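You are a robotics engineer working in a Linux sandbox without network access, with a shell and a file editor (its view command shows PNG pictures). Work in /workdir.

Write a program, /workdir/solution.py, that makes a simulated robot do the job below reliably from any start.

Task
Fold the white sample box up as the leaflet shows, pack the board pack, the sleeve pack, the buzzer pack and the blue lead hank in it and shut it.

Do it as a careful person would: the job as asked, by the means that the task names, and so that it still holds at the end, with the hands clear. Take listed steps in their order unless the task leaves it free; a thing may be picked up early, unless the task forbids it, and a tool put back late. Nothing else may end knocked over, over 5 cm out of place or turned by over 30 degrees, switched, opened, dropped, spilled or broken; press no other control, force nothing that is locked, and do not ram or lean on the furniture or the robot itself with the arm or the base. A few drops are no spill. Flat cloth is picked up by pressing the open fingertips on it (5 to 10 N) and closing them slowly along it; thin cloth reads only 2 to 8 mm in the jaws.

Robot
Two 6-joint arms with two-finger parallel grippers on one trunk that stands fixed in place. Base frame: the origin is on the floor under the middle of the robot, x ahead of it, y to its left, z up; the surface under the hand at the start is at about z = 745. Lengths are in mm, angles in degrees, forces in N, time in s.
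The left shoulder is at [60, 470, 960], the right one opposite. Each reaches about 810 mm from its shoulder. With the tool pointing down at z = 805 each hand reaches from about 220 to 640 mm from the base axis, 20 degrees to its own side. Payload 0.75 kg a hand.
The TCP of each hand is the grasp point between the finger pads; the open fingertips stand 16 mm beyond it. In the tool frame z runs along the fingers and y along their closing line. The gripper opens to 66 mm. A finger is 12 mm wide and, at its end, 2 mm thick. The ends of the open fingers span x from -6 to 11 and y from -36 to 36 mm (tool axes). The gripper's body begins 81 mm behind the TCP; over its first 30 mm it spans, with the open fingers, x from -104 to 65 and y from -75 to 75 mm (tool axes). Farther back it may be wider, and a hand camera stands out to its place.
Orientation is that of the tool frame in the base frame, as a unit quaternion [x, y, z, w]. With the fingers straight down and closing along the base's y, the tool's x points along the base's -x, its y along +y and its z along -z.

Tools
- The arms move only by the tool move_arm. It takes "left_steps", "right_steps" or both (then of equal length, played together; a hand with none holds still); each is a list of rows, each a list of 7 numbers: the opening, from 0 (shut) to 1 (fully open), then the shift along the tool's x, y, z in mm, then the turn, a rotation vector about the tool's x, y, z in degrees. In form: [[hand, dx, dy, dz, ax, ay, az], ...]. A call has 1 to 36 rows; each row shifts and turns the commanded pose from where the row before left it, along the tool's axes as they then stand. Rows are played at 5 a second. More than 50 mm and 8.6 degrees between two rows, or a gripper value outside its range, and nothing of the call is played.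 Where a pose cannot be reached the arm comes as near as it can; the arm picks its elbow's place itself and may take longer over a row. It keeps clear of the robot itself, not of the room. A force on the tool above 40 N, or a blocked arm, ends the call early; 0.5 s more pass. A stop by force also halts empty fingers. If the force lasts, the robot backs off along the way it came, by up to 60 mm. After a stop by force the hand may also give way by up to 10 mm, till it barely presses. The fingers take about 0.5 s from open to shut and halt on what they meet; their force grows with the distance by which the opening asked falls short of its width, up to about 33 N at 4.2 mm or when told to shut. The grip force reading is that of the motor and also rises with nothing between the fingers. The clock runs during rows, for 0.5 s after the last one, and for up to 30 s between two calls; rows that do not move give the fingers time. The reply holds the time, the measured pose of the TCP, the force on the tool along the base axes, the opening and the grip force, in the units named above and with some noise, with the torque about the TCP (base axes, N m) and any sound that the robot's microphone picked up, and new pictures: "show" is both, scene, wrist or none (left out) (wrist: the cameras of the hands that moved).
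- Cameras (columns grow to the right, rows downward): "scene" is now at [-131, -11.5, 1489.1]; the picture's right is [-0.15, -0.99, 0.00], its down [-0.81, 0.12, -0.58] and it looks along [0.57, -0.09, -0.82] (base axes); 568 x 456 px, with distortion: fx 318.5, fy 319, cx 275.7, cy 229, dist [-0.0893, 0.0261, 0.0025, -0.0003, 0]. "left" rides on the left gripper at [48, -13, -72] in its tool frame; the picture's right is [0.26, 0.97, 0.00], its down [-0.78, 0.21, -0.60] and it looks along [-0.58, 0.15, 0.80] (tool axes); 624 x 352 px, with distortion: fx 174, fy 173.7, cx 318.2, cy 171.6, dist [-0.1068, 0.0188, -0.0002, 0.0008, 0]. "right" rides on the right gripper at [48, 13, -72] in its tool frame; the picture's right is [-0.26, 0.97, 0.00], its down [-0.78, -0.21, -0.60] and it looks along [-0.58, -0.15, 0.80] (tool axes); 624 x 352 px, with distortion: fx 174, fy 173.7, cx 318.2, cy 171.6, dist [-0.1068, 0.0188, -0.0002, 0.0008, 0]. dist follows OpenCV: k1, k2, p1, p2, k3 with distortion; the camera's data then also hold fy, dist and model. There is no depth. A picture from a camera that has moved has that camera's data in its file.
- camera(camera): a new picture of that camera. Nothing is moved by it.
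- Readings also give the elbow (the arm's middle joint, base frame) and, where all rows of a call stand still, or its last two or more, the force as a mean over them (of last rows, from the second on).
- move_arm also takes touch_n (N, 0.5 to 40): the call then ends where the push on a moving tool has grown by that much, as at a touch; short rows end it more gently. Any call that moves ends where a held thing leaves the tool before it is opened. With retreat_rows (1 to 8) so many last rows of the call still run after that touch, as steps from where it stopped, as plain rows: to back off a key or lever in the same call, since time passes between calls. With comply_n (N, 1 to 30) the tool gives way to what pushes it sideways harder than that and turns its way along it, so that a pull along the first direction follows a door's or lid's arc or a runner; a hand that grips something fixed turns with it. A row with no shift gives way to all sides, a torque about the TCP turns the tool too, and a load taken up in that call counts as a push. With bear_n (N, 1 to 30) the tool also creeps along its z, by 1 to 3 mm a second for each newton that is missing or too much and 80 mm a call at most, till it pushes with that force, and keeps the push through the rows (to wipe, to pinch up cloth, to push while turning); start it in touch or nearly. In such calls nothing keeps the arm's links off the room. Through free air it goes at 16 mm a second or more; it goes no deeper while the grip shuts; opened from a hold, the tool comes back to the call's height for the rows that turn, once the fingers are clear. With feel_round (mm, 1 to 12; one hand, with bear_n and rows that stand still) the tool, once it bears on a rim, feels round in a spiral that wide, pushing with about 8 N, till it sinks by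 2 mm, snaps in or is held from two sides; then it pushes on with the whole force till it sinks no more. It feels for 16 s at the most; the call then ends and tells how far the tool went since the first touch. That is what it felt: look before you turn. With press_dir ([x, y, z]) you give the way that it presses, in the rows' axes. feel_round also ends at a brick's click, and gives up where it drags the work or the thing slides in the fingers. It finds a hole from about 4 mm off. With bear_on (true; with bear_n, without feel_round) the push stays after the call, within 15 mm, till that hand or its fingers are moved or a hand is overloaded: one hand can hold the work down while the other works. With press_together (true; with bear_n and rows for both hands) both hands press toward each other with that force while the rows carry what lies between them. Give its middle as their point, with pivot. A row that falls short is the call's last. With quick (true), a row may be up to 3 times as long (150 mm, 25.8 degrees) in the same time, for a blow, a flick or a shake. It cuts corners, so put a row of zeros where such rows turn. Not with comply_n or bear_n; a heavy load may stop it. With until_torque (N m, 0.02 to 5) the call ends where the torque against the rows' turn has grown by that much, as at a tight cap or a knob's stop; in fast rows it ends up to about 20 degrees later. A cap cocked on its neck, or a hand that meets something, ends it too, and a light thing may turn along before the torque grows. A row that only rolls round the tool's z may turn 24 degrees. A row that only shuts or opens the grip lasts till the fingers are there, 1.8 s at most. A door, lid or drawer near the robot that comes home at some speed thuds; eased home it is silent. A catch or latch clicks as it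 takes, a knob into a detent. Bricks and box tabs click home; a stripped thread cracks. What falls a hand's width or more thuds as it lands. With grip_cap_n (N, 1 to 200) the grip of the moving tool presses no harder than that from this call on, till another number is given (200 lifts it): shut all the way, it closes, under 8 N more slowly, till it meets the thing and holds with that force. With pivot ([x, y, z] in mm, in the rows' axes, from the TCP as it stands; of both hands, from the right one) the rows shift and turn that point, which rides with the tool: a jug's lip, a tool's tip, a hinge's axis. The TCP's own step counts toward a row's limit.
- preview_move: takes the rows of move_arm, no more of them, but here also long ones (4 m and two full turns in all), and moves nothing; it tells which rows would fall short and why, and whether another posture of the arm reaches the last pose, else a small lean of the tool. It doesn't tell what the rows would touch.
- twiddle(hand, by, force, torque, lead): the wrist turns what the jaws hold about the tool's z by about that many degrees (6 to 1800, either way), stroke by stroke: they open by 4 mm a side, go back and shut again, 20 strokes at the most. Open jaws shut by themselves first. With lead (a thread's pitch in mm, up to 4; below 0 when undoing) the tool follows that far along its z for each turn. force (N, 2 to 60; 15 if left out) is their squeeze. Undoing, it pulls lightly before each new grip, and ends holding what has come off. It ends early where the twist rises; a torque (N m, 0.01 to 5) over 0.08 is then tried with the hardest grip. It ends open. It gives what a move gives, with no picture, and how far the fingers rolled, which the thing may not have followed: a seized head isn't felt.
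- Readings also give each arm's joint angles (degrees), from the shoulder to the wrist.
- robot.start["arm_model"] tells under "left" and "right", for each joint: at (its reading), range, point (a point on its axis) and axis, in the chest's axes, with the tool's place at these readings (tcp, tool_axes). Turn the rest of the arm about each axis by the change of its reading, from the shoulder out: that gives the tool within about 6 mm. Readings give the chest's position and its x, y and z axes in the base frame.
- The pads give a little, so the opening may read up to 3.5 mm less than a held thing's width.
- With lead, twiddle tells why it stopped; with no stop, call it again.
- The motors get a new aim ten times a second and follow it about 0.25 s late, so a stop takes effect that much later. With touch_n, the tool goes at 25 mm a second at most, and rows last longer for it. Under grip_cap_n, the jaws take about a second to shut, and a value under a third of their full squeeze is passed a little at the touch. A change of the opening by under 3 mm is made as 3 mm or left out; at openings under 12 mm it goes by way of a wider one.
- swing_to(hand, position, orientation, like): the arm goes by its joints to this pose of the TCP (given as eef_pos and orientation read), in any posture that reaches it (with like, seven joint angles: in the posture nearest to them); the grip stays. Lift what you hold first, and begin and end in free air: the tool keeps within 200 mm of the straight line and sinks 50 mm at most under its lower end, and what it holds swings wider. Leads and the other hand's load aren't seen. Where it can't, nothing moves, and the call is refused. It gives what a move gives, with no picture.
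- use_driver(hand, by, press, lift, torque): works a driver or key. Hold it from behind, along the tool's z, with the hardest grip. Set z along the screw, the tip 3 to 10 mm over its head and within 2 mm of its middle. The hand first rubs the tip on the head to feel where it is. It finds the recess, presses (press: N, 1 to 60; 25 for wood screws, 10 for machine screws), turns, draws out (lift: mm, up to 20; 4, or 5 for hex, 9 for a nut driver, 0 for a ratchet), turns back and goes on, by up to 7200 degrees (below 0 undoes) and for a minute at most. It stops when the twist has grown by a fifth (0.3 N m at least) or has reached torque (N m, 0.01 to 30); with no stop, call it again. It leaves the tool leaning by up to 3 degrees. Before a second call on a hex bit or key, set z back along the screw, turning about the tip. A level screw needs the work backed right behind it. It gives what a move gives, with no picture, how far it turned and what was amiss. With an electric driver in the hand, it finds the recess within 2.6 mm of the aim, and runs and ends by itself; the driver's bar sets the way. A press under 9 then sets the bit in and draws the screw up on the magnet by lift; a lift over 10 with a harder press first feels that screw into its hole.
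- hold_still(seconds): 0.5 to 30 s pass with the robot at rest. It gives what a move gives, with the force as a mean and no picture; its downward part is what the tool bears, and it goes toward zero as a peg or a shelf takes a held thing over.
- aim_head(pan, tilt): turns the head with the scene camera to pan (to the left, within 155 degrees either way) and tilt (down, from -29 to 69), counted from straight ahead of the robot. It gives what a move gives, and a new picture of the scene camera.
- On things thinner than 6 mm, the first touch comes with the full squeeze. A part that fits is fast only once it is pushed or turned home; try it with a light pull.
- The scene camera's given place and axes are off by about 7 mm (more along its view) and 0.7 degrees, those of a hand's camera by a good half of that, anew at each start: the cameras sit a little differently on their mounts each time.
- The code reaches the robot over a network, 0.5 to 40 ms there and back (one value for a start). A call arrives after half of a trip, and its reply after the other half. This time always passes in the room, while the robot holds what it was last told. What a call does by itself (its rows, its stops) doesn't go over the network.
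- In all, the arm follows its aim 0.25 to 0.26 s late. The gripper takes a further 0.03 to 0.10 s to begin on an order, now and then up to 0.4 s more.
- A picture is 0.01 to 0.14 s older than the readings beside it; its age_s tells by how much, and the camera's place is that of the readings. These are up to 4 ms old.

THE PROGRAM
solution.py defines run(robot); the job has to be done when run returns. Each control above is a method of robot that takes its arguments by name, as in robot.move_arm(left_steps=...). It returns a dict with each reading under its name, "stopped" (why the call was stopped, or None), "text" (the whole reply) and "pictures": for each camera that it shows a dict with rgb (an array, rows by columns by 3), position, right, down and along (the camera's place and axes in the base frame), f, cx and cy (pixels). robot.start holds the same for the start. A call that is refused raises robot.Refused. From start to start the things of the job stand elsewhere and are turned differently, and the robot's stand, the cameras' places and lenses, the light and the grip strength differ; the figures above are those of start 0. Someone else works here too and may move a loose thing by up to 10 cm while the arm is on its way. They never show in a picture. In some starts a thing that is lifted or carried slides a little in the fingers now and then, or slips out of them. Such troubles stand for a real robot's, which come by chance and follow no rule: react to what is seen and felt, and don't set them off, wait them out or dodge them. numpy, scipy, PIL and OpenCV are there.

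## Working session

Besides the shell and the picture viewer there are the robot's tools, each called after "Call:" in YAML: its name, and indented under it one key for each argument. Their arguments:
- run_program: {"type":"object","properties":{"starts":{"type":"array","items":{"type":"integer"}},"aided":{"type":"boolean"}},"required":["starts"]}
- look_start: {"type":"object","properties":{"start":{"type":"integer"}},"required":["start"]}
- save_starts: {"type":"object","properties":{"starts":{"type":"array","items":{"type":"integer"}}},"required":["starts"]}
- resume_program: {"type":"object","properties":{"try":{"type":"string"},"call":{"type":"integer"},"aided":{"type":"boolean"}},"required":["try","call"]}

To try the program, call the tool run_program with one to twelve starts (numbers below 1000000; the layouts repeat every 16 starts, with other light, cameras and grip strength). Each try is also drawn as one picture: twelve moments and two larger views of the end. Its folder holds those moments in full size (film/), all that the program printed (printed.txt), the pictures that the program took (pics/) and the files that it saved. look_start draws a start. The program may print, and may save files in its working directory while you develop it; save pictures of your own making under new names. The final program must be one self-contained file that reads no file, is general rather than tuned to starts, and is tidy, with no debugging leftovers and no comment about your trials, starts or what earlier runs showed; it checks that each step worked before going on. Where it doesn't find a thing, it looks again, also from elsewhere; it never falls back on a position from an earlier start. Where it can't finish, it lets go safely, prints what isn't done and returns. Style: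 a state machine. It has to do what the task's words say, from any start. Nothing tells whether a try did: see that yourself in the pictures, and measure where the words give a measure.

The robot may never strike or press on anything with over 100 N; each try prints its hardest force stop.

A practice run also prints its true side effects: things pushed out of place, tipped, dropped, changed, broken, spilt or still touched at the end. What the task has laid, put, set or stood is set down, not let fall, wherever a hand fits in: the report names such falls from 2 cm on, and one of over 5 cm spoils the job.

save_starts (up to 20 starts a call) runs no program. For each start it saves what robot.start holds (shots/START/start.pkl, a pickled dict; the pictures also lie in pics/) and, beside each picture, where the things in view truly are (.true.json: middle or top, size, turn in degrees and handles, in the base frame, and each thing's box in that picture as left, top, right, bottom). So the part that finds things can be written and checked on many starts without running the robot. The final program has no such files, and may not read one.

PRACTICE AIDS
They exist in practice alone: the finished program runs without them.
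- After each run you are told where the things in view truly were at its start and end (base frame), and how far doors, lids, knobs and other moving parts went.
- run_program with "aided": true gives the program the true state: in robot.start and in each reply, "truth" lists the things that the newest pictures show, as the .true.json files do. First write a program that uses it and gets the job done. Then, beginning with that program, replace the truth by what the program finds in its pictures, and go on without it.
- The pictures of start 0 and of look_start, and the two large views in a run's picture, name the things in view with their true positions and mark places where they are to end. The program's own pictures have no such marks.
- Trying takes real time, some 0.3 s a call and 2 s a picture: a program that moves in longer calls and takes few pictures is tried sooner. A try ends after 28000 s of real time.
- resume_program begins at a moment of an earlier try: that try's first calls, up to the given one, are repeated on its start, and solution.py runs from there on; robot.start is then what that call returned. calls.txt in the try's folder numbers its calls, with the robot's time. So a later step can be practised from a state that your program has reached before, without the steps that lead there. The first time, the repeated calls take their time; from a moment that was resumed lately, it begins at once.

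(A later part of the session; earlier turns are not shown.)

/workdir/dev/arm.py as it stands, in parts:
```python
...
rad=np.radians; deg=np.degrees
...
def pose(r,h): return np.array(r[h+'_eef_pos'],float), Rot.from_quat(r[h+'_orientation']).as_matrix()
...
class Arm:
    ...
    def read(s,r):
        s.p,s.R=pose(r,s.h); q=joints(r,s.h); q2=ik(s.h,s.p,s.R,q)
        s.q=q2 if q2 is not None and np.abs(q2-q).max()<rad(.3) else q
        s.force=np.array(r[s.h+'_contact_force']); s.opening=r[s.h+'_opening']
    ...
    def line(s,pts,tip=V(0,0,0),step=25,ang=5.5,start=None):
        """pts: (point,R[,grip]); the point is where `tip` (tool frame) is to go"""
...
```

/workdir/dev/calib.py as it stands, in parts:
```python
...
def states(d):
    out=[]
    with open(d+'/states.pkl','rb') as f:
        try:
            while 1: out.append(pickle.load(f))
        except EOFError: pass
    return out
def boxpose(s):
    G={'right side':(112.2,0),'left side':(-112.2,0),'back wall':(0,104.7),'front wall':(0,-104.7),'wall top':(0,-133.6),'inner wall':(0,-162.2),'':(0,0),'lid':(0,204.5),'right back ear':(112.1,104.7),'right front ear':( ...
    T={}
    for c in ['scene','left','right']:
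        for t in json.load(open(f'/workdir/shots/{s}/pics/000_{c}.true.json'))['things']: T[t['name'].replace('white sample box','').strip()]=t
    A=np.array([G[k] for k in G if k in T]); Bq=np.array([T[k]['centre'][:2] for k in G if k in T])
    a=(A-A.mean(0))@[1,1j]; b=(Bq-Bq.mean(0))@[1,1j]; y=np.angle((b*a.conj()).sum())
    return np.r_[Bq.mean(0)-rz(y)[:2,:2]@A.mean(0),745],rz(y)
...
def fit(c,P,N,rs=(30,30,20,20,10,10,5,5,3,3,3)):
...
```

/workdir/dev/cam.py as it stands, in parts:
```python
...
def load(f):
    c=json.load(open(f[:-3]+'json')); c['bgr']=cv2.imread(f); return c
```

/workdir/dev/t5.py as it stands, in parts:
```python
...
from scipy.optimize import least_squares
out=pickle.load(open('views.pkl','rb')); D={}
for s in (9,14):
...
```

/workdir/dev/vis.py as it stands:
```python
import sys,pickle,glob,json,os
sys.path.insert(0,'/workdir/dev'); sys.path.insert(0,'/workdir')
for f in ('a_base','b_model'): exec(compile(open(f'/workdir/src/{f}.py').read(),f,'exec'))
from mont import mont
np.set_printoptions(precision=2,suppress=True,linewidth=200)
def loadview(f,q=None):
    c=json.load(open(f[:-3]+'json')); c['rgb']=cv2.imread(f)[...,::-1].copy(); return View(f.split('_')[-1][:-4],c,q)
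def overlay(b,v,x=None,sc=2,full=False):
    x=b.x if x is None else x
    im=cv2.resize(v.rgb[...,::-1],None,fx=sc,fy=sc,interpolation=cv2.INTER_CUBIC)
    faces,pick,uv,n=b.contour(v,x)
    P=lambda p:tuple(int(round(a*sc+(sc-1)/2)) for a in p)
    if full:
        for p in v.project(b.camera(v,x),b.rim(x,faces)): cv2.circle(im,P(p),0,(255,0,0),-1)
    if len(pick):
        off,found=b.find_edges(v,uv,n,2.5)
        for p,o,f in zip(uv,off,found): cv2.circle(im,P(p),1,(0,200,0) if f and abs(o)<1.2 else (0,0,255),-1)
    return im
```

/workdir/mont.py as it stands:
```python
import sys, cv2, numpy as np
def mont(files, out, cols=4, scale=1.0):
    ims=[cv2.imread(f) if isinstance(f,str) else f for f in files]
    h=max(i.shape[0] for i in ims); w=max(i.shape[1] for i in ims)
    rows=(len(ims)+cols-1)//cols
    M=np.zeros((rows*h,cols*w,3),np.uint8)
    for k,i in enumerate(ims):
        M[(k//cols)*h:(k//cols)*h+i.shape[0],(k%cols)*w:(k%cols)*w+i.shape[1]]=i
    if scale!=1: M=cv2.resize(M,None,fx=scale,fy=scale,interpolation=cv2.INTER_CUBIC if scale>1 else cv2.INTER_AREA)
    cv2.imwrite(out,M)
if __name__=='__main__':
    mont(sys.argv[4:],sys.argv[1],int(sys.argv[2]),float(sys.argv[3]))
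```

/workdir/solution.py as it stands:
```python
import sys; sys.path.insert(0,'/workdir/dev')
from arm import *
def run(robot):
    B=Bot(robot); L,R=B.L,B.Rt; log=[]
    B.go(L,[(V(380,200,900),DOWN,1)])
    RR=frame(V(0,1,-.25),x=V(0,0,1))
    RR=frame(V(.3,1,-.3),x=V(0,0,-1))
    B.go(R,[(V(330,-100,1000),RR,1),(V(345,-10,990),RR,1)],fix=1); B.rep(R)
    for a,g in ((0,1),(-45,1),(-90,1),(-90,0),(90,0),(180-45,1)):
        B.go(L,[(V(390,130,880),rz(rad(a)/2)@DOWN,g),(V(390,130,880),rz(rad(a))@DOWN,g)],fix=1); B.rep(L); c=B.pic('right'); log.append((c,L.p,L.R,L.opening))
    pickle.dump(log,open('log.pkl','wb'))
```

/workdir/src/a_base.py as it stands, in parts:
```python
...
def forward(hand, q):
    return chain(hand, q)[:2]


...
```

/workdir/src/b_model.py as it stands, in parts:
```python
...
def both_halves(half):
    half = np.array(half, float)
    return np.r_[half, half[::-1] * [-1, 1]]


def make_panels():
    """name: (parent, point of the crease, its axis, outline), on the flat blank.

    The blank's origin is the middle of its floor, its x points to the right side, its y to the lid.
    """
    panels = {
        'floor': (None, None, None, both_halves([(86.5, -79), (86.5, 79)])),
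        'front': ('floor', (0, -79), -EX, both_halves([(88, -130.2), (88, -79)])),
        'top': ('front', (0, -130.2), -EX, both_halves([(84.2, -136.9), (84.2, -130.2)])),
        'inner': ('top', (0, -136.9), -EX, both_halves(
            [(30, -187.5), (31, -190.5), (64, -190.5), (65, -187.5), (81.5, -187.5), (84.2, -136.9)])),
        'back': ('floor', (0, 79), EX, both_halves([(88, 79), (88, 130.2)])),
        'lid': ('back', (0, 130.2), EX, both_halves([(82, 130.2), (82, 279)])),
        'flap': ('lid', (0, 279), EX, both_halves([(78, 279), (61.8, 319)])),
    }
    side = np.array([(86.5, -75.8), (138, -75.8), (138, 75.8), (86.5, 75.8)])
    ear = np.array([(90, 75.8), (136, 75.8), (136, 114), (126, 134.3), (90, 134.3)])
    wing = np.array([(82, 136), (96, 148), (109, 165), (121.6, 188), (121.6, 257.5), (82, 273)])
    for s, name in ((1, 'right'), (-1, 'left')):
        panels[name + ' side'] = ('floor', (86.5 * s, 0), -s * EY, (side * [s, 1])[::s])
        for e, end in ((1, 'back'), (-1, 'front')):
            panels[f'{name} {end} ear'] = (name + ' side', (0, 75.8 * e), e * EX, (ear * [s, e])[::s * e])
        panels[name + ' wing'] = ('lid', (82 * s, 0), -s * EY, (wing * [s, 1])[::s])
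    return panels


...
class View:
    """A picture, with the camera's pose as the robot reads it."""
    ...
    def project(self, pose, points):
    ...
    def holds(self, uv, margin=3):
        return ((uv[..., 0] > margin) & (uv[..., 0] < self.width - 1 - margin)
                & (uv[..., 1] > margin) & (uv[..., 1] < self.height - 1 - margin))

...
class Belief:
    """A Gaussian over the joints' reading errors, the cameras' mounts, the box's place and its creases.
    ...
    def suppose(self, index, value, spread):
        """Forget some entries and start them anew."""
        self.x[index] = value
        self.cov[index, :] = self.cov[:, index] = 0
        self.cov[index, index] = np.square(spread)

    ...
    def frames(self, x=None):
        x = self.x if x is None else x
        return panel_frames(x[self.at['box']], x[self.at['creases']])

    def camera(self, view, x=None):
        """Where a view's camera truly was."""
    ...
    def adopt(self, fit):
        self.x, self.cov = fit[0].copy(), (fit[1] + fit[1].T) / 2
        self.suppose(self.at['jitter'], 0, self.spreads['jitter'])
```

View /workdir/v/a.png

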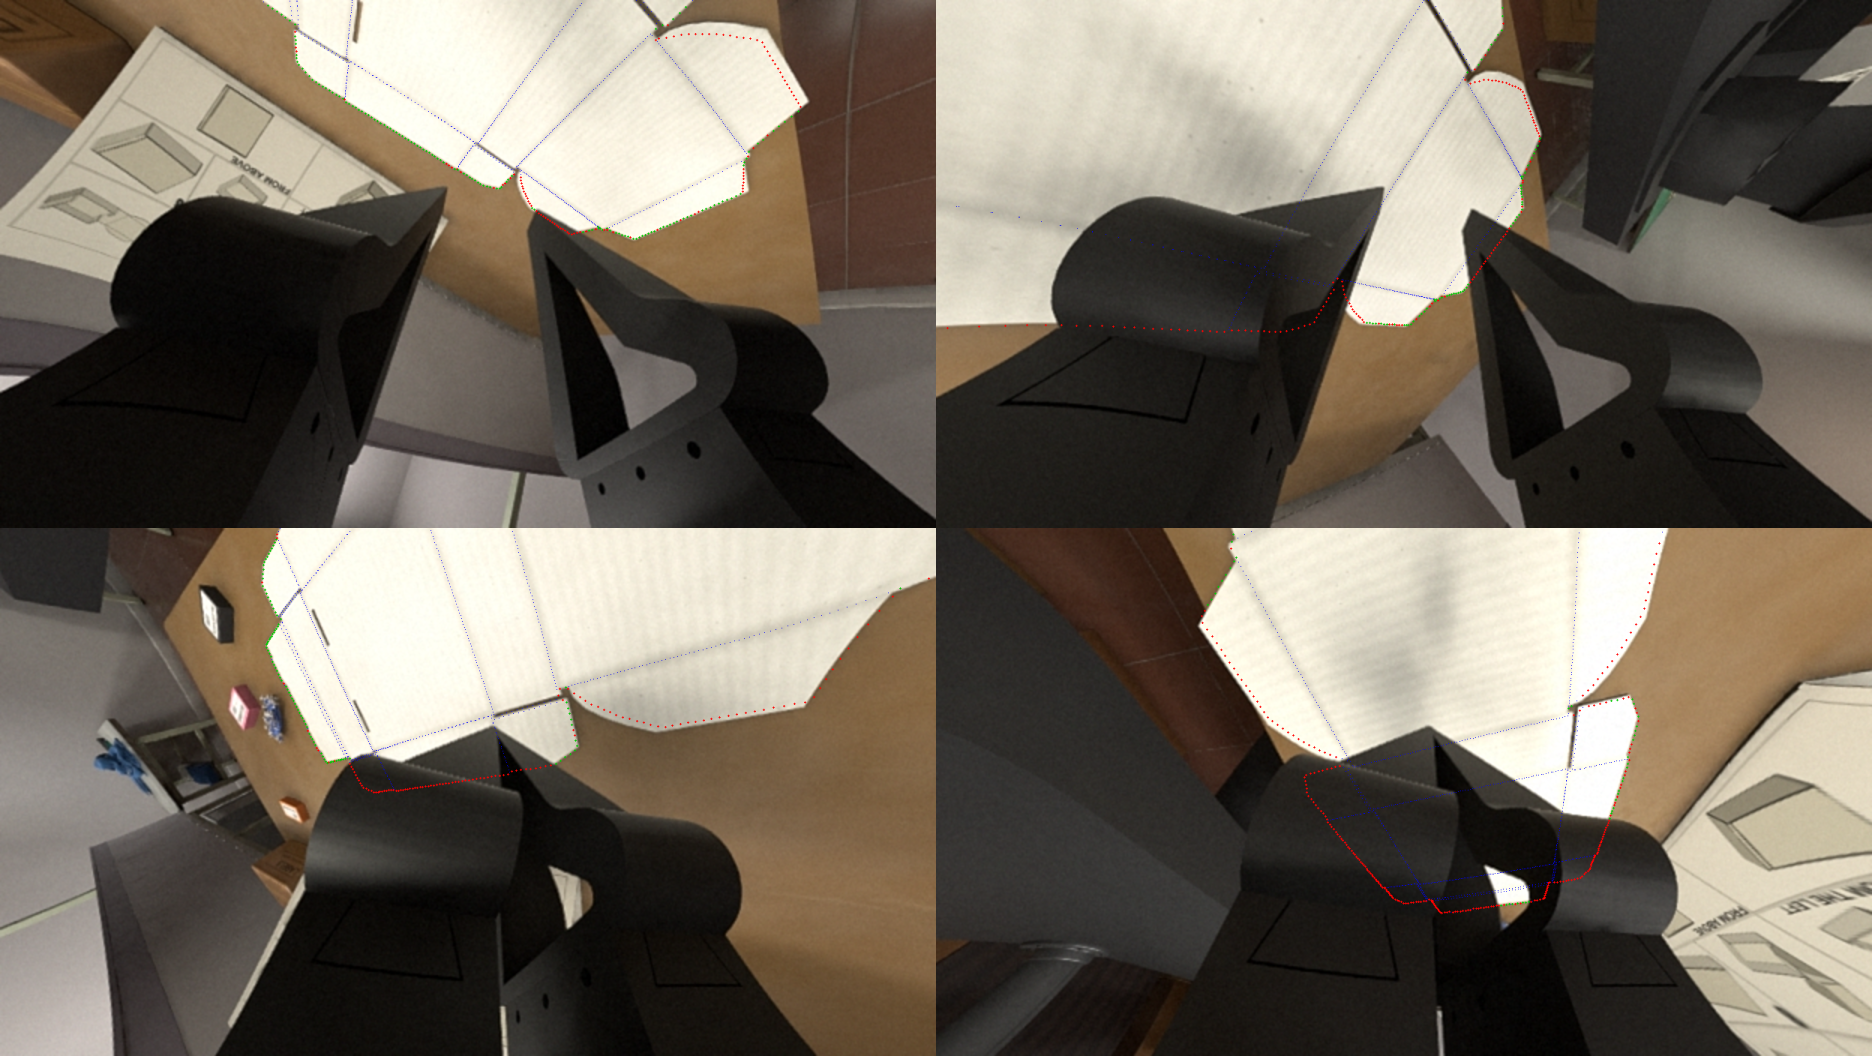

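```bash
cd /workdir/dev; cat > t9.py <<'E'
from vis import *
from calib import boxpose
out=pickle.load(open('views.pkl','rb'))
C={(9,'left'):([.4,0,.3,-1.7,1,1.1],[-3.4,2.9,2.2],[.1,.1,.1],[-3.4,1.3,-.2]),(14,'left'):([1,.4,-.9,-3,.3,1.5],[2.3,-1.8,-2.4],[-.1,.1,-.1],[2.7,-.2,1]),(14,'right'):([1.5,.1,0,-5.1,-.1,2.4],[-2,2.2,-2.5],[.3,.1,.1],[-.4,-2.4,0])}
sc=4; Y,X=np.meshgrid(np.arange(335,60,-1/sc),np.arange(150,-150,-1/sc)); acc=0; ws=0
RIM_LONG&=~(RIM[:,1]>135)
for (s,h),(j,m,mr,bx) in C.items():
    o,M=boxpose(s); b=Belief()
    b.suppose(b.at['box'][:4],[o[0]+bx[0],o[1]+bx[1],np.arctan2(M[1,0],M[0,0]),bx[2]],[1,1,.003,.3])
    b.suppose(b.at[h+' joints'],rad(j),rad(.2)); b.suppose(b.at[h+' mount'],[*m,*rad(mr)],[1]*3+[.002]*3)
    vs=[loadview(f,q) for s_,h_,f,x,n,m,C_,q,*_ in out if s_==s and h_==h]
    for v in vs:
        r=b.fit(v,reaches=(4,2.5,2.5))
        if r[2]>30: b.adopt(r)
    print(s,h,deg(b[h+' joints']),b[h+' mount'][:3],b['box'][[0,1,3]]-[*o[:2],0])
    for v in vs:
        R,t=b.frames()['floor']; P=t+np.dstack([X,Y,X*0+1.5])@R.T; pose=b.camera(v); uv=v.project(pose,P).astype('f4'); d=P-pose[0]; dist=norm(d,axis=2)
        im=cv2.remap(v.image,uv[...,0],uv[...,1],cv2.INTER_CUBIC); ok=(d@pose[1][:,2]>.5*dist)&v.holds(uv)
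        ok&=cv2.erode((im[...,0]>.3).astype('u1'),np.ones((25,25)))>0
        w=ok*(-d[...,2]/dist/dist*150)**4; acc=acc+im*w[...,None]; ws=ws+w
acc=acc+acc[::-1]; ws=ws+ws[::-1]
im=(acc/(ws[...,None]+1e-12)*235).clip(0,255).astype('u1')[:601,:,::-1].copy()
g=im[...,0].astype(float); thr=(np.percentile(g,90)+np.percentile(g,5))/2
cs,_=cv2.findContours((g>thr).astype('u1'),cv2.RETR_EXTERNAL,cv2.CHAIN_APPROX_NONE); c=max(cs,key=len); ap=cv2.approxPolyDP(c,1.6,True)[:,0]
print([(150-v/sc,335-u/sc) for u,v in ap.tolist()])
for k in PANELS.values():
    for x,y in k[3]: cv2.circle(im,(int((335-y)*sc),int((150-x)*sc)),2,(0,0,255),-1)
for y in range(60,340,20): cv2.line(im,((335-y)*sc,0),((335-y)*sc,8),(0,255,0)); cv2.putText(im,str(y),((335-y)*sc,20),0,.35,(0,255,0))
for x in range(0,150,20): cv2.line(im,(0,(150-x)*sc),(8,(150-x)*sc),(0,255,0)); cv2.putText(im,str(x),(10,(150-x)*sc+4),0,.35,(0,255,0))
cv2.imwrite('/workdir/v/a.png',cv2.resize(im,None,fx=1.4,fy=1.4))
E
OMP_NUM_THREADS=1 python3 t9.py; python3 -c "
import json
for t in json.load(open('/workdir/shots/9/pics/000_scene.true.json'))['things']: print(t)
"
```

```text
9 left [ 0.4 -0.   0.3 -1.7  1.   1.1] [-3.6  3.   1.8] [-3.7  1.6 -0.3]
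14 left [ 1.   0.4 -0.8 -3.   0.3  1.5] [ 2.1 -1.6 -2.8] [2.2 1.2 0.9]
14 right [ 1.5  0.1 -0.  -5.1 -0.1  2.5] [-2.1  2.2 -2.7] [-0.6 -2.6 -0. ]
[(137.5, 60.25), (137.5, 74.0), (135.5, 77.0), (135.75, 113.75), (126.5, 132.5), (124.75, 133.75), (92.25, 134.0), (90.5, 133.25), (90.0, 131.25), (90.25, 77.0), (89.75, 76.25), (88.25, 76.0), (86.75, 78.25), (86.5, 79.75), (86.75, 128.0), (85.75, 130.0), (83.25, 130.75), (83.75, 131.0), (82.5, 132.75), (82.75, 135.25), (84.0, 136.75), (90.75, 138.25), (99.0, 143.5), (106.5, 151.5), (116.25, 166.0), (124.75, 183.0), (124.75, 254.5), (116.75, 258.25), (84.5, 270.25), (82.5, 271.75), (82.0, 277.5), (80.5, 278.25), (77.75, 278.25), (76.5, 279.5), (66.5, 317.75), (65.0, 319.75), (52.25, 320.5), (0.0, 320.25), (0.0, 60.25)]
{'name': 'white sample box', 'centre': [397.0, 111.0, 746.0], 'size': [173.0, 158.0, 3.0], 'yaw': 10.0, 'tilt': 0, 'foot_top_z': [745.0, 748.0], 'box': [163, 197, 233, 263]}
{'name': 'board pack', 'centre': [413.0, -224.0, 755.0], 'size': [66.0, 42.0, 20.0], 'yaw': -66.0, 'tilt': 0, 'foot_top_z': [745.0, 765.0], 'box': [298, 191, 325, 215]}
{'name': 'white sample box inside', 'top': [397.0, 112.0, 748.0], 'size': [146.0, 121.0], 'yaw': 10.0}
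{'name': 'sleeve pack', 'centre': [294.0, -170.0, 754.0], 'size': [56.0, 40.0, 18.0], 'yaw': -55.0, 'tilt': 0, 'foot_top_z': [745.0, 763.0], 'box': [291, 228, 315, 252]}
{'name': 'buzzer pack', 'centre': [607.0, -235.0, 754.0], 'size': [58.0, 36.0, 18.0], 'yaw': 80.0, 'tilt': 0, 'foot_top_z': [745.0, 763.0], 'box': [290, 150, 309, 163]}
{'name': 'blue lead hank', 'centre': [438.0, -137.0, 755.0], 'size': [66.0, 36.0, 20.0], 'yaw': 149.0, 'tilt': 0, 'foot_top_z': [745.0, 765.0], 'box': [271, 189, 289, 210]}
{'name': 'white sample box left side', 'centre': [287.0, 90.0, 746.0], 'moves': 'turns', 'axis': [-0.18, 0.98, 0.0], 'pivot': [312.0, 95.0, 746.0], 'now': -0.0, 'shut_open': [90.0, 0.0], 'box': [177, 243, 238, 279]}
{'name': 'white sample box left front ear', 'centre': [306.0, -13.0, 746.0], 'handles': [[320.0, -33.0, 746.0]], 'moves': 'turns', 'axis': [-0.98, -0.18, 0.0], 'pivot': [300.0, 16.0, 746.0], 'now': -0.0, 'shut_open': [90.0, 0.0], 'box': [232, 237, 258, 259]}
{'name': 'white sample box left back ear', 'centre': [268.0, 193.0, 746.0], 'handles': [[274.0, 216.0, 746.0]], 'moves': 'turns', 'axis': [0.98, 0.18, 0.0], 'pivot': [273.0, 165.0, 746.0], 'now': 0.0, 'shut_open': [90.0, 0.0], 'box': [155, 263, 180, 284]}
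{'name': 'white sample box front wall', 'centre': [416.0, 8.0, 746.0], 'moves': 'turns', 'axis': [-0.98, -0.18, 0.0], 'pivot': [411.0, 33.0, 746.0], 'now': -0.0, 'shut_open': [90.0, 0.0], 'box': [216, 191, 251, 243]}
{'name': 'white sample box wall top', 'centre': [421.0, -21.0, 746.0], 'moves': 'turns', 'axis': [-0.98, -0.18, 0.0], 'pivot': [421.0, -17.0, 746.0], 'now': -0.0, 'shut_open': [90.0, 0.0], 'box': [232, 192, 252, 236]}
{'name': 'white sample box inner wall', 'centre': [426.0, -49.0, 746.0], 'handles': [[430.0, -65.0, 746.0]], 'moves': 'turns', 'axis': [-0.98, -0.18, 0.0], 'pivot': [422.0, -24.0, 746.0], 'now': -0.0, 'shut_open': [90.0, 0.0], 'box': [234, 188, 269, 236]}
{'name': 'white sample box back wall', 'centre': [378.0, 214.0, 746.0], 'moves': 'turns', 'axis': [0.98, 0.18, 0.0], 'pivot': [383.0, 189.0, 746.0], 'now': -0.0, 'shut_open': [90.0, 0.0], 'box': [145, 213, 176, 269]}
{'name': 'white sample box right side', 'centre': [507.0, 131.0, 746.0], 'moves': 'turns', 'axis': [0.18, -0.98, 0.0], 'pivot': [482.0, 126.0, 746.0], 'now': -0.0, 'shut_open': [90.0, 0.0], 'box': [161, 185, 215, 213]}
{'name': 'white sample box left lid wing', 'centre': [260.0, 296.0, 746.0], 'handles': [[242.0, 305.0, 746.0]], 'moves': 'turns', 'axis': [-0.18, 0.98, 0.0], 'pivot': [280.0, 297.0, 746.0], 'now': 0.0, 'shut_open': [90.0, 0.0], 'box': [102, 268, 154, 299]}
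{'name': 'white sample box right front ear', 'centre': [526.0, 28.0, 746.0], 'handles': [[526.0, 5.0, 746.0]], 'moves': 'turns', 'axis': [-0.98, -0.18, 0.0], 'pivot': [522.0, 57.0, 746.0], 'now': -0.0, 'shut_open': [90.0, 0.0], 'box': [210, 182, 234, 197]}
```

View /workdir/v/a.png

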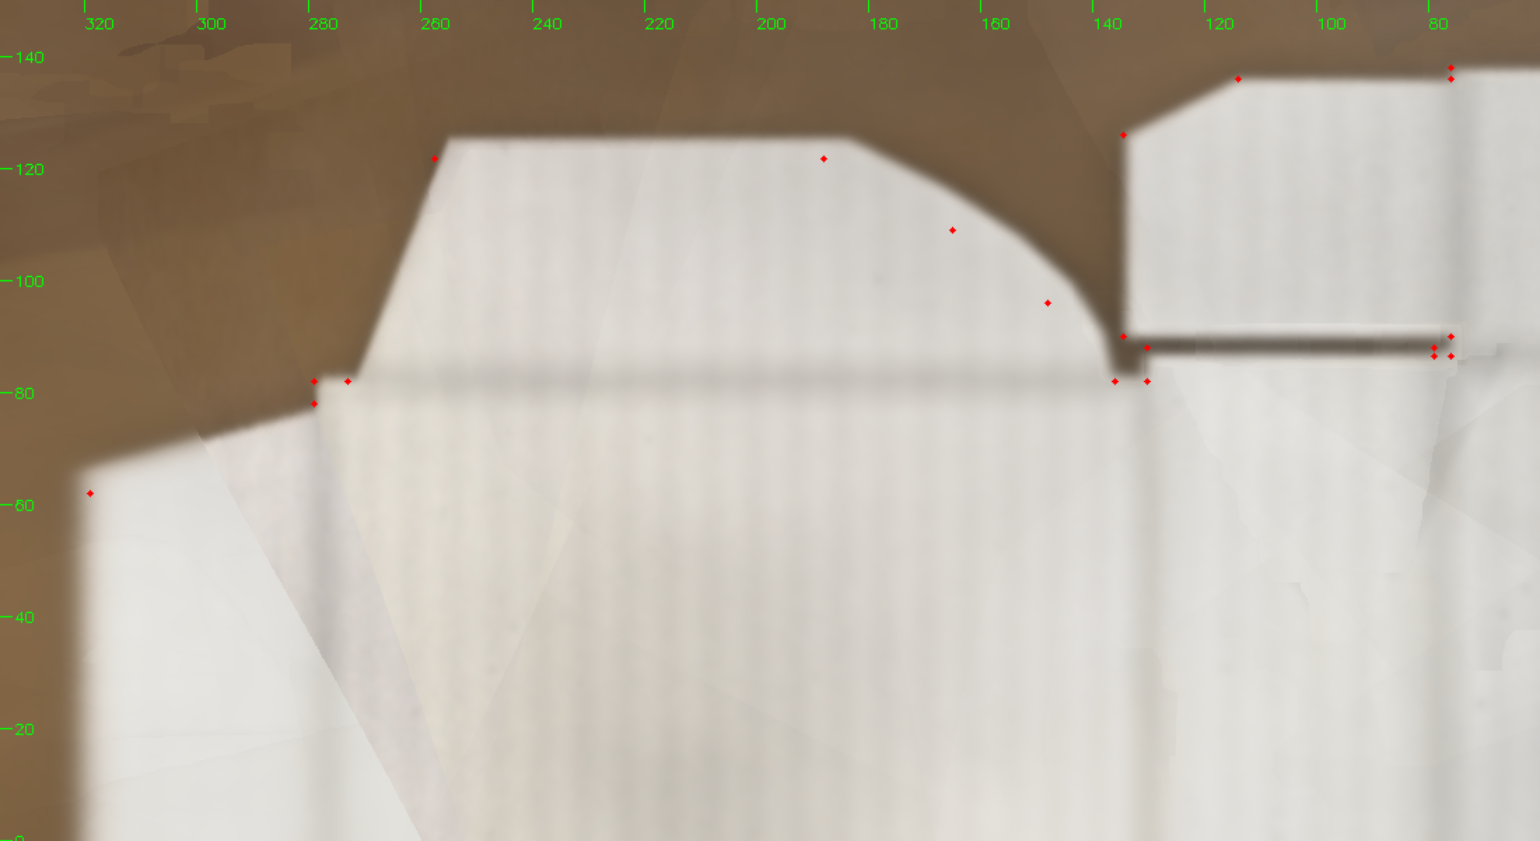

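```bash
cd /workdir; python3 - <<'E'
s=open('src/b_model.py').read()
s=s.replace("[(88, -130.2), (88, -79)]","[(86.7, -130.2), (86.7, -79)]").replace("[(88, 79), (88, 130.2)]","[(86.7, 79), (86.7, 130.2)]")
s=s.replace("[(82, 130.2), (82, 279)]","[(82, 130.2), (82, 278.2)]").replace("'flap': ('lid', (0, 279), EX, both_halves([(78, 279), (61.8, 319)]))","'flap': ('lid', (0, 278.2), EX, both_halves([(77, 278.2), (66, 320.4)]))")
s=s.replace("[(82, 136), (96, 148), (109, 165), (121.6, 188), (121.6, 257.5), (82, 273)]","[(82, 136.3), (91, 138.3), (99, 143.4), (107, 152), (116, 165.5), (125, 183), (125, 254.8),\n                     (82, 271.5)]")
open('src/b_model.py','w').write(s)
E
cd dev; OMP_NUM_THREADS=1 python3 t4.py
```

```text
true [397.  110.6 745. ] 10.45546947749101
[395.1 113.3  -0.2] 10.817559946051746 6.008457660675049
   left [ 0.2 -0.1  0.3 -1.7  1.   1.1] [-3.4  2.5  1.9] [-0.] tip-box [ 1.5  3.1 -0.2]
   right [ 1.   0.5 -0.2 -2.4 -0.9  0.6] [1.3 0.9 8.1] [0.] tip-box [ 2.   0.6 -3.3]
[(184, 281), (127, 277), (195, 233), (175, 242), (195, 315), (113, 197), (200, 277), (133, 222), (140, 231), (158, 255), (106, 246), (133, 185), (125, 226), (103, 293), (105, 177), (145, 202), (80, 153), (186, 235), (116, 159), (81, 127), (162, 237), (107, 151), (125, 283), (102, 220), (86, 170), (188, 364), (138, 281), (151, 319), (153, 290), (113, 181), (102, 209), (137, 239), (200, 321), (109, 246), (72, 193), (129, 216), (112, 354), (144, 247), (73, 146), (87, 168)]
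[395.3 112.4  -0.1] 10.788992654229085 1.992128610610962
   left [ 0.3 -0.   0.1 -1.7  1.1  1.1] [-3.4  2.1  1.9] [-0.] tip-box [ 1.3  3.3 -0. ]
   right [ 1.   0.5 -0.2 -2.4 -0.9  0.7] [1.2 1.1 7.4] [0.] tip-box [ 1.9  1.  -4.1]
[393.9 112.9  -0.1] 10.678183275137986 1.8629992008209229
   left [ 0.3 -0.1  0.3 -1.7  1.   1.1] [-3.4  2.7  1.7] [-0.] tip-box [ 1.5  2.9 -0.4]
   right [ 1.  -0.   0.4 -2.3 -1.   0.7] [ 2.3  1.7 12.4] [0.1] tip-box [ 2.2  0.1 -1.6]
[395.3 113.6  -0.1] 10.843576572487152 1.993912935256958
   left [ 0.1  0.   0.2 -1.7  1.1  1.1] [-3.2  2.6  1.6] [-0.] tip-box [ 1.9  3.3 -0.7]
   right [ 1.   0.4 -0.1 -2.4 -0.9  0.6] [ 1.1 -0.2  8.6] [0.1] tip-box [ 1.9  0.3 -2.8]
true [407.5 212.6 745. ] 18.913649191952633
[408.9 212.2   0. ] 18.59757679493998 6.658370733261108
   left [ 1.3  0.4 -0.7 -3.   0.2  1.6] [ 2.4 -2.2 -2.3] [-0.1] tip-box [-2.2 -3.1 -0.2]
   right [ 1.5  0.1 -0.2 -5.1 -0.1  2.7] [-1.2  1.8 -1.1] [0.3] tip-box [1.  0.7 0.8]
[(231, 344), (154, 294), (195, 225), (193, 252), (243, 362), (121, 206), (203, 293), (165, 256), (154, 230), (175, 239), (140, 256), (150, 263), (168, 205), (64, 142), (87, 195), (139, 187), (194, 301), (117, 225), (211, 296), (99, 179), (133, 214), (213, 330), (86, 156), (128, 143), (122, 161), (83, 132), (231, 357), (176, 279), (92, 174), (123, 194), (181, 333), (111, 208), (221, 361), (200, 254), (144, 297), (184, 275), (171, 351), (96, 158), (192, 360), (107, 231)]
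[409.6 212.2  -0. ] 18.49288516142324 2.865001678466797
   left [ 1.3  0.4 -0.8 -3.1  0.3  1.5] [ 2.7 -2.2 -1.8] [-0.1] tip-box [-2.4 -3.  -0. ]
   right [ 1.5 -0.1 -0.2 -5.2  0.3  2.9] [-0.5  0.9  0.7] [0.2] tip-box [0.2 0.1 2.5]
[409.6 212.9   0. ] 18.733451219942516 2.5712828636169434
   left [ 1.   0.5 -0.8 -3.   0.3  1.5] [ 1.8 -2.6 -3.2] [-0.2] tip-box [-1.1 -2.3 -0.6]
   right [ 1.4  0.  -0.1 -5.1 -0.3  2.3] [-1.   0.  -0.6] [0.1] tip-box [ 0.8 -0.   1. ]
[408.3 211.9   0. ] 18.583753955957437 2.6417181491851807
   left [ 1.3  0.3 -0.6 -3.   0.2  1.7] [ 2.  -1.9 -2.1] [-0.2] tip-box [-1.9 -2.5 -0.3]
   right [ 1.5  0.2 -0.3 -5.1 -0.1  2.5] [-1.4  1.6 -1.6] [0.1] tip-box [1.5 1.  0.3]
('back', np.float64(0.0)) 26 [ 86.7 102.5] [ 0.1 -0. ]
('back', np.float64(1.0)) 9 [ 84.7 130.2] [ 4.7e-01 -1.2e+13]
('back ear', np.float64(0.0)) 665 [133.3  96. ] [0. 0.]
('back ear', np.float64(0.44)) 365 [131.  124.1] [-0.1 -0. ]
('back ear', np.float64(1.0)) 513 [111.2 134.3] [-0. -0.]
('flap', np.float64(0.25)) 493 [ 71.5 299.2] [ 0. -0.]
('flap', np.float64(1.0)) 821 [ 32.9 320.4] [0.1 0. ]
('front', np.float64(1.0)) 17 [  84.7 -130.2] [1.2e+00 4.7e+13]
('front ear', np.float64(0.0)) 644 [135.7 -94.9] [ 0.1 -0. ]
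('front ear', np.float64(0.44)) 258 [ 130.8 -124.5] [1. 0.]
('front ear', np.float64(1.0)) 284 [ 108.1 -134.3] [ 2.3 -0. ]
('inner', np.float64(0.05)) 796 [  82.9 -161.4] [-0.2  0. ]
('inner', np.float64(1.0)) 1212 [  39.9 -188.8] [-0.  0.]
('lid', np.float64(0.0)) 105 [ 82.  263.5] [ 0.7 -0. ]
('lid', np.float64(1.0)) 86 [ 77.9 278.2] [ 0.7 -0.4]
('side', np.float64(0.0)) 2974 [138.   -1.8] [-0.1 -0. ]
('side', np.float64(1.0)) 55 [135.6   4.1] [ 0.7 -0.8]
('top', np.float64(0.0)) 23 [  84.2 -133.6] [-0.2 -0. ]
('top', np.float64(1.0)) 3 [  82.2 -136.9] [1.3 0. ]
('wing', np.float64(0.0)) 1023 [125.  218.4] [ 0.2 -0. ]
('wing', np.float64(0.46)) 275 [120.4 174.1] [-0. -0.]
('wing', np.float64(0.55)) 280 [111.5 158.7] [ 0.1 -0. ]
('wing', np.float64(0.68)) 132 [103.  147.7] [-0. -0.]
('wing', np.float64(0.84)) 44 [ 96.  141.5] [-0.1 -0. ]
('wing', np.float64(0.93)) 624 [103.4 263.2] [ 0.1 -0. ]
('wing', np.float64(0.98)) 21 [ 86.4 137.3] [ 0. -0.]
```

```bash
cd /workdir; cat runs/009_start4/solution.py; cat runs/009_start4/printed.txt | head -70; ls pics v; cat dev/fit3.py; python3 - <<'E'
import json
for s in range(16):
    T={}
    for c in ['scene','left','right']:
        for t in json.load(open(f'/workdir/shots/{s}/pics/000_{c}.true.json'))['things']: T[t['name']]=t
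    b=T['white sample box']; print(s,b['centre'][:2],b['yaw'],[(T[k]['centre'][:2],T[k]['yaw']) if k in T else None for k in ('board pack','sleeve pack','buzzer pack','blue lead hank')])
E
```

```text
import sys; sys.path.insert(0,'/workdir/dev')
from arm import *
def run(robot):
    B=Bot(robot); L,R=B.L,B.Rt
    c,M=B.boxframe(); W=lambda *p:c+M@V(*p)
    TIP=V(0,0,16)
    RL=frame(V(0,0,-1),x=M@V(0,1,0))
    B.go(L,[(W(0,-10,150),RL,.5),(W(0,-10,15),RL,.5)],TIP,fix=1); B.rep(L,'above',TIP)
    B.touch(L,TIP,force=12); B.rep(L,'down',TIP)
    e=rad(35)
    RR=frame(M@V(0,np.cos(e),-np.sin(e)),y=M@V(0,1,1))
    LT=V(0,-34,16)
    B.go(R,[(W(0,-205,150),RR,1),(W(0,-205,10),RR,1)],LT,fix=1); B.rep(R,'above',LT)
    z=B.touch(R,LT)[2]-745; B.rep(R,'down',LT)
    B.go(R,[(W(0,-178,z),RR)],LT,step=3); B.rep(R,'edge',LT); B.state()
    R.push=M@V(0,5,0)
    for dz in (4,8,12,20,30,45):
        B.go(R,[(W(0,-79-np.sqrt(99**2-dz**2),z+dz),RR)],LT,step=3,show='wrist' if dz>=12 else None); B.rep(R,f'dz{dz}',LT); B.state()
[2] above left tip [378.4 210.  758.9] err [-0.1  0.4 -1.1] [ 0.   0.  -0.6] F [ 6.3 -4.8 -6.9] o 33.1 
[6] down left tip [378.3 209.9 748.5] err [-0.1  0.3  0. ] [ 0.  -0.2 -0.8] F [ 8.4 -5.7 21.3] o 33.1 
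[8] above right tip [445.8  26.6 752.7] err [-0.6 -0.3 -2.3] [ 0.1  0.4 -0.2] F [10.7  8.9 -8.9] o 66.1 
[11] down right tip [447.8  28.1 747. ] err [1.3 1.2 0.1] [ 0.4 -0.1 -0.4] F [-8.7 -6.1  8.5] o 65.8 
[12] edge right tip [443.7  45.1 744.7] err [ 6.7 -7.1 -2.2] [-0.4 -0.4 -0.6] F [-14.3 -18.    9.3] o 66.1 
     box [376.0, 218.0, 746.0] 20.0 0 {}
[13] dz4 right tip [441.3  45.3 744.9] err [ 4.3 -6.9 -6. ] [-0.5 -0.4 -0.1] F [ 27.    5.3 -11. ] o 66.1 
     box [375.0, 219.0, 746.0] 20.0 0 {}
[14] dz8 right tip [440.7  45.3 748.9] err [ 3.8 -7.2 -6.1] [-0.7 -0.4  0. ] F [ 25.9   5.2 -10.7] o 66.1 
     box [375.0, 219.0, 746.0] 20.0 0 {'wt': 1.3, 'iw': 1.3}
[15] dz12 right tip [440.4  46.1 754.1] err [ 3.7 -6.8 -4.8] [-0.5 -0.3  0. ] F [ 23.8   2.9 -10.8] o 66.1 
     box [375.0, 219.0, 746.0] 20.0 0 {'wt': 4.3, 'iw': 4.3}
[16] dz20 right tip [439.3  49.8 766.5] err [ 3.  -4.2 -0.4] [-0.3 -0.3  0. ] F [22.3  3.4 -7.5] o 66.1 
     box [375.0, 219.0, 746.0] 20.0 0 {'wt': 11.3, 'iw': 11.3}
[17] dz30 right tip [435.8  59.2 786.5] err [0.4 2.7 9.5] [ 0.6 -1.   0.6] F [13.  -1.9 -3.2] o 66.1 
     box [375.0, 219.0, 746.0] 20.0 0 {'fw': 5.1, 'wt': 22.0, 'iw': 15.7}
[18] dz45 right tip [413.7  76.3 796.4] err [-19.6  14.    4.5] [0.7 0.1 2.1] F [-4.  -4.5 -7. ] o 65.8 
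     box [375.0, 220.0, 746.0] 20.0 0 {'wt': 6.7}
pics:

v:
a.png
b.png
tmpl.png
exec(open('dev/fit1.py').read().split("ims=[]")[0])
S=[[] for j in range(6)]
for s in (1,2):
    log=pickle.load(open(f'runs/005_start{s}/log.pkl','rb')); st=pickle.load(open(f'shots/{s}/start.pkl','rb'))
    for h in SIDE:
        p0,R0=pose(st,h); M=DOWN@R0.T; E=[];T=[]
        for l in log:
            q=l[0][h][-1]; p,R=fk(h,q); qc=ik(h,p0+[1.3,-.5,5]+M@(p-p0),M@R,q); qm=joints(l[1],h)
            J=jac(h,qm); tau=J.T@np.r_[np.array(l[1][h+'_contact_force'])*1e-3,l[1][h+'_wrist_torque']]
            E.append(np.degrees(qm-qc)-np.array([0,.114,.101,.124,.327,0])*grav(h,qm));T.append(tau)
        E=np.array(E);T=np.array(T)
        for j in range(6): S[j].append((E[:,j],T[:,j]))
mont([scat(s) for s in S],'v/a.png',3)
0 [323.0, 157.0] -15.0 [([537.0, -38.0], 11.0), ([432.0, -53.0], 56.0), ([495.0, -153.0], -14.0), ([323.0, -251.0], 108.0)]
1 [377.0, 215.0] 32.0 [([427.0, -55.0], -7.0), ([313.0, -139.0], -118.0), ([570.0, 3.0], 9.0), ([410.0, -147.0], 127.0)]
2 [463.0, 227.0] 8.0 [([607.0, -44.0], -72.0), ([318.0, -6.0], -167.0), ([394.0, -221.0], 146.0), ([426.0, -139.0], -144.0)]
3 [496.0, 202.0] -4.0 [([576.0, -38.0], -151.0), ([391.0, -178.0], 65.0), ([554.0, -271.0], 6.0), ([474.0, -107.0], 128.0)]
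4 [375.0, 219.0] 20.0 [([312.0, -40.0], 61.0), ([549.0, -122.0], 86.0), ([477.0, -52.0], -164.0), ([338.0, -173.0], -64.0)]
5 [328.0, 86.0] 12.0 [([330.0, -187.0], 115.0), ([494.0, -329.0], 46.0), ([497.0, -119.0], -140.0), ([318.0, -301.0], -18.0)]
6 [463.0, 254.0] 30.0 [([422.0, -187.0], -51.0), ([350.0, -21.0], 14.0), ([475.0, -27.0], -137.0), ([601.0, -42.0], -11.0)]
7 [449.0, 90.0] -29.0 [([575.0, -375.0], 55.0), ([345.0, -306.0], 106.0), ([543.0, -116.0], 150.0), ([551.0, -270.0], -45.0)]
8 [457.0, 166.0] -14.0 [([540.0, -97.0], 174.0), ([388.0, -183.0], -146.0), ([385.0, -70.0], 26.0), ([543.0, -192.0], 62.0)]
9 [397.0, 111.0] 10.0 [([413.0, -224.0], -66.0), ([294.0, -170.0], -55.0), ([607.0, -235.0], 80.0), ([438.0, -137.0], 149.0)]
10 [417.0, 162.0] 22.0 [([594.0, -79.0], -6.0), ([418.0, -106.0], -114.0), ([575.0, -7.0], 1.0), ([501.0, -101.0], -120.0)]
11 [311.0, 161.0] -6.0 [([300.0, -140.0], -152.0), ([296.0, -253.0], -88.0), ([500.0, -18.0], 178.0), ([473.0, -139.0], -177.0)]
12 [400.0, 238.0] -30.0 [([374.0, -273.0], -55.0), ([303.0, -136.0], 107.0), ([630.0, -166.0], 74.0), ([383.0, -21.0], 103.0)]
13 [486.0, 340.0] 13.0 [([460.0, -228.0], 62.0), ([437.0, 85.0], 168.0), ([609.0, -79.0], 88.0), ([470.0, -88.0], -127.0)]
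14 [407.0, 213.0] 19.0 [([346.0, -65.0], 40.0), ([315.0, -219.0], 60.0), ([470.0, -30.0], -132.0), ([409.0, -229.0], -105.0)]
15 [452.0, 113.0] 4.0 [([316.0, -329.0], 122.0), ([332.0, -136.0], 131.0), ([436.0, -151.0], -129.0), ([548.0, -141.0], 2.0)]
```

```bash
cd /workdir; python3 - <<'E'
import cv2,numpy as np,json,sys
sys.path.insert(0,'dev')
from vis import *
ims=[]
X,Y=np.meshgrid(np.arange(800,100,-2.5),np.arange(680,-520,-2.5),indexing='ij')
for s in range(16):
    v=loadview(f'shots/{s}/pics/000_scene.png'); uv=v.project((v.place,v.axes),np.dstack([X,Y,X*0+745])).astype('f4')
    im=cv2.remap(v.rgb[...,::-1].copy(),uv[...,0],uv[...,1],cv2.INTER_CUBIC)
    for x in range(200,800,100): cv2.line(im,(0,int((800-x)/2.5)),(6,int((800-x)/2.5)),(0,255,0)); cv2.putText(im,str(x),(8,int((800-x)/2.5)+3),0,.3,(0,255,0))
    for y in range(-400,700,200): cv2.putText(im,str(y),(int((680-y)/2.5)-8,275),0,.3,(0,255,0)); cv2.line(im,(int((680-y)/2.5),260),(int((680-y)/2.5),266),(0,255,0))
    cv2.putText(im,str(s),(440,20),0,.6,(0,255,255),2); ims.append(im)
mont(ims,'v/a.png',4,1)
E
```

```text
(no output)
```

View /workdir/v/a.png

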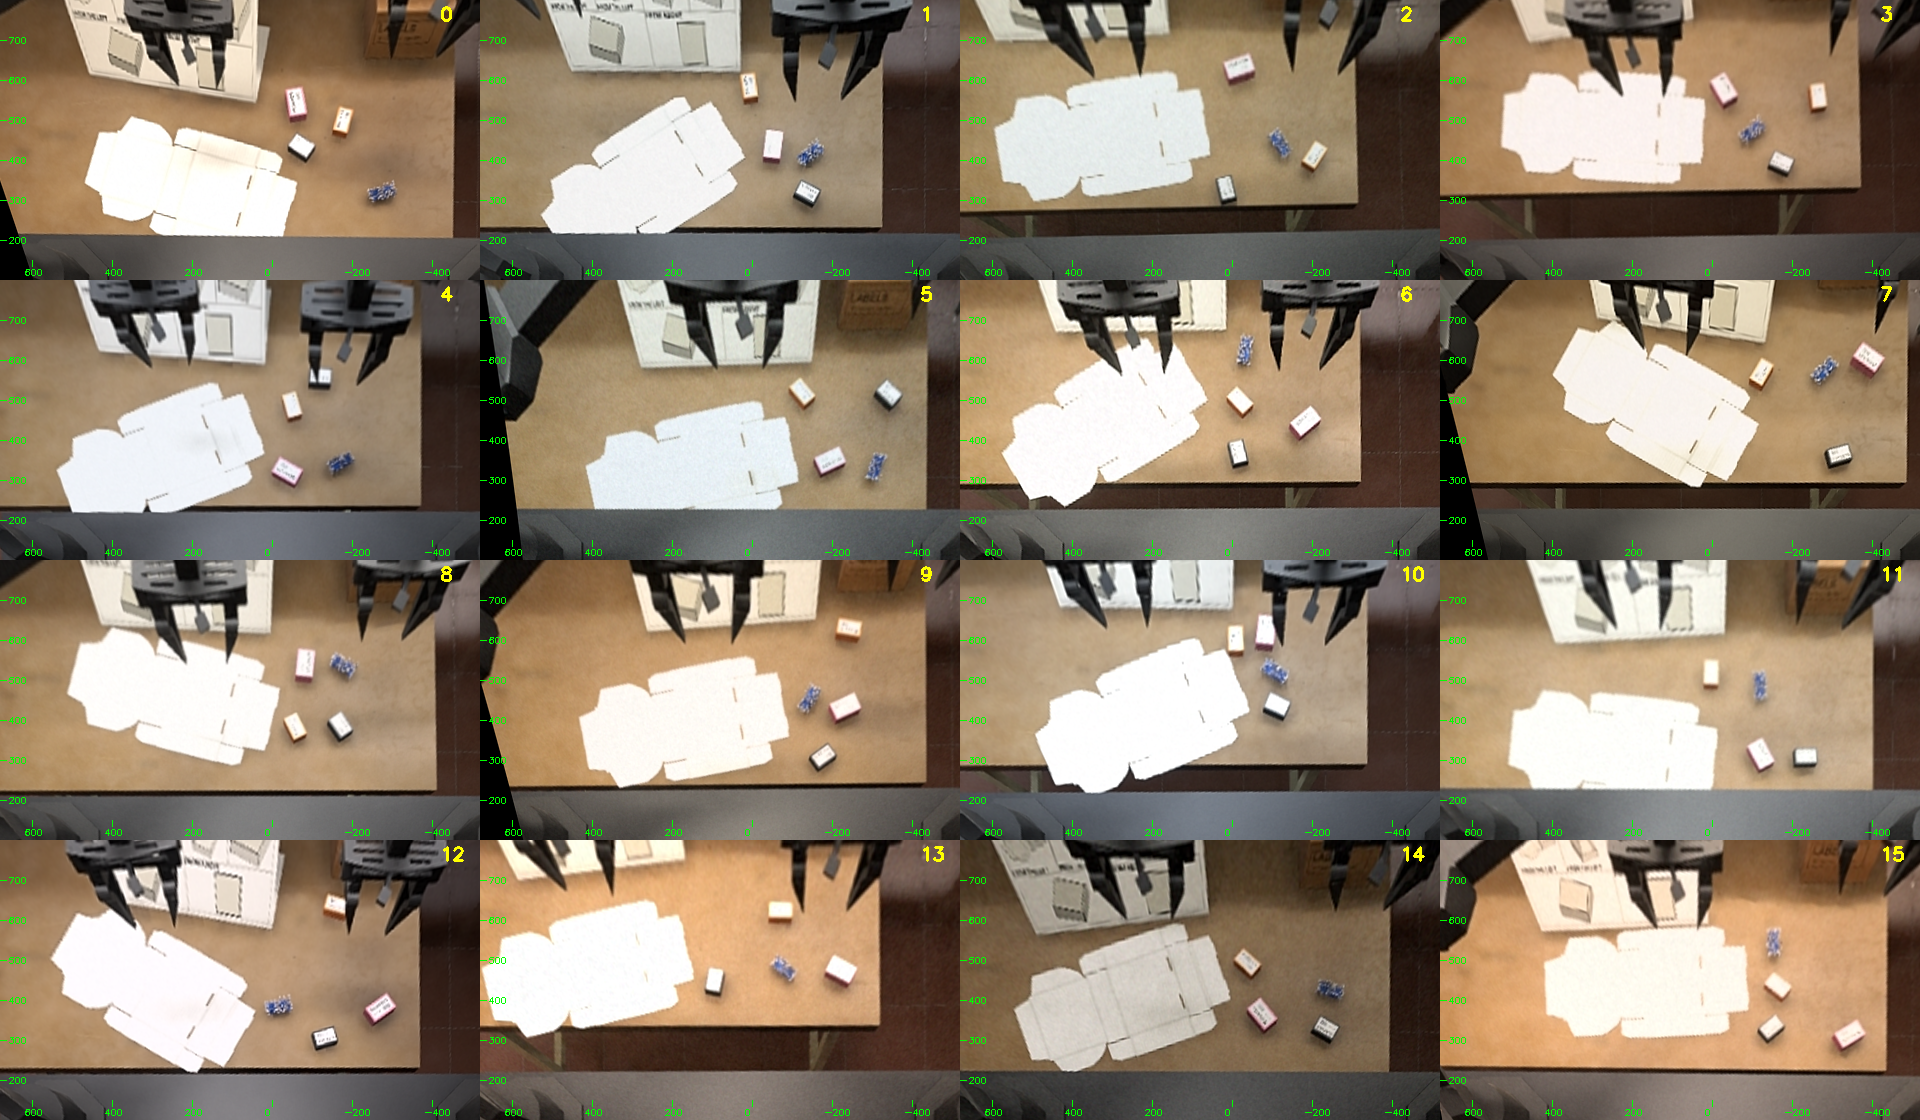

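```bash
cd /workdir; python3 - <<'E'
import pickle,sys
sys.path.insert(0,'dev')
from vis import *
log=pickle.load(open('runs/011_start9/log.pkl','rb'))
b=Belief(); b.x[b.at['left joints']]=rad([.2,-.1,.3,-1.7,1,1.1]); b.x[b.at['right joints']]=rad([1,.5,-.2,-2.4,-.9,.6]); b.x[b.at['right mount'][:3]]=[1.3,.9,8]
from calib import states
ST=states('runs/011_start9'); qr=ST[-1][1][0]['right'].q
ims=[]
for c,p,R,o in log:
    v=View('right',c,qr); pose=b.camera(v); q=min((st[1][0]['left'] for st in ST),key=lambda a:norm(a.p-p)+norm(a.R-R)).q; p,R=forward('left',q+b['left joints'])
    d=R.T@(pose[0]-p); ax=0 if abs(d[1])>abs(d[0]) else 1
    A,Z=np.meshgrid(np.arange(-130,130,.5),np.arange(-230,30,.5)); P=np.dstack([A*(ax==0),A*(ax==1),Z])@R.T+p
    uv=v.project(pose,P).astype('f4'); im=cv2.remap(v.rgb[...,::-1].copy(),uv[...,0],uv[...,1],cv2.INTER_CUBIC); im=(255*(im/255.)**.5).astype('u1')
    for a in range(-120,130,20): cv2.line(im,((a+130)*2,512),((a+130)*2,520),(0,255,0)); cv2.putText(im,str(a),((a+130)*2-10,510),0,.35,(0,0,255))
    for z in range(-220,30,20): cv2.line(im,(0,(z+230)*2),(8,(z+230)*2),(0,255,0)); cv2.putText(im,str(z),(10,(z+230)*2+3),0,.35,(0,0,255))
    cv2.putText(im,'xy'[ax]+str(d.round()),(200,20),0,.6,(0,0,255),2); ims.append(im)
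mont(ims,'v/a.png',3,1)
E
```

```text
(no output)
```

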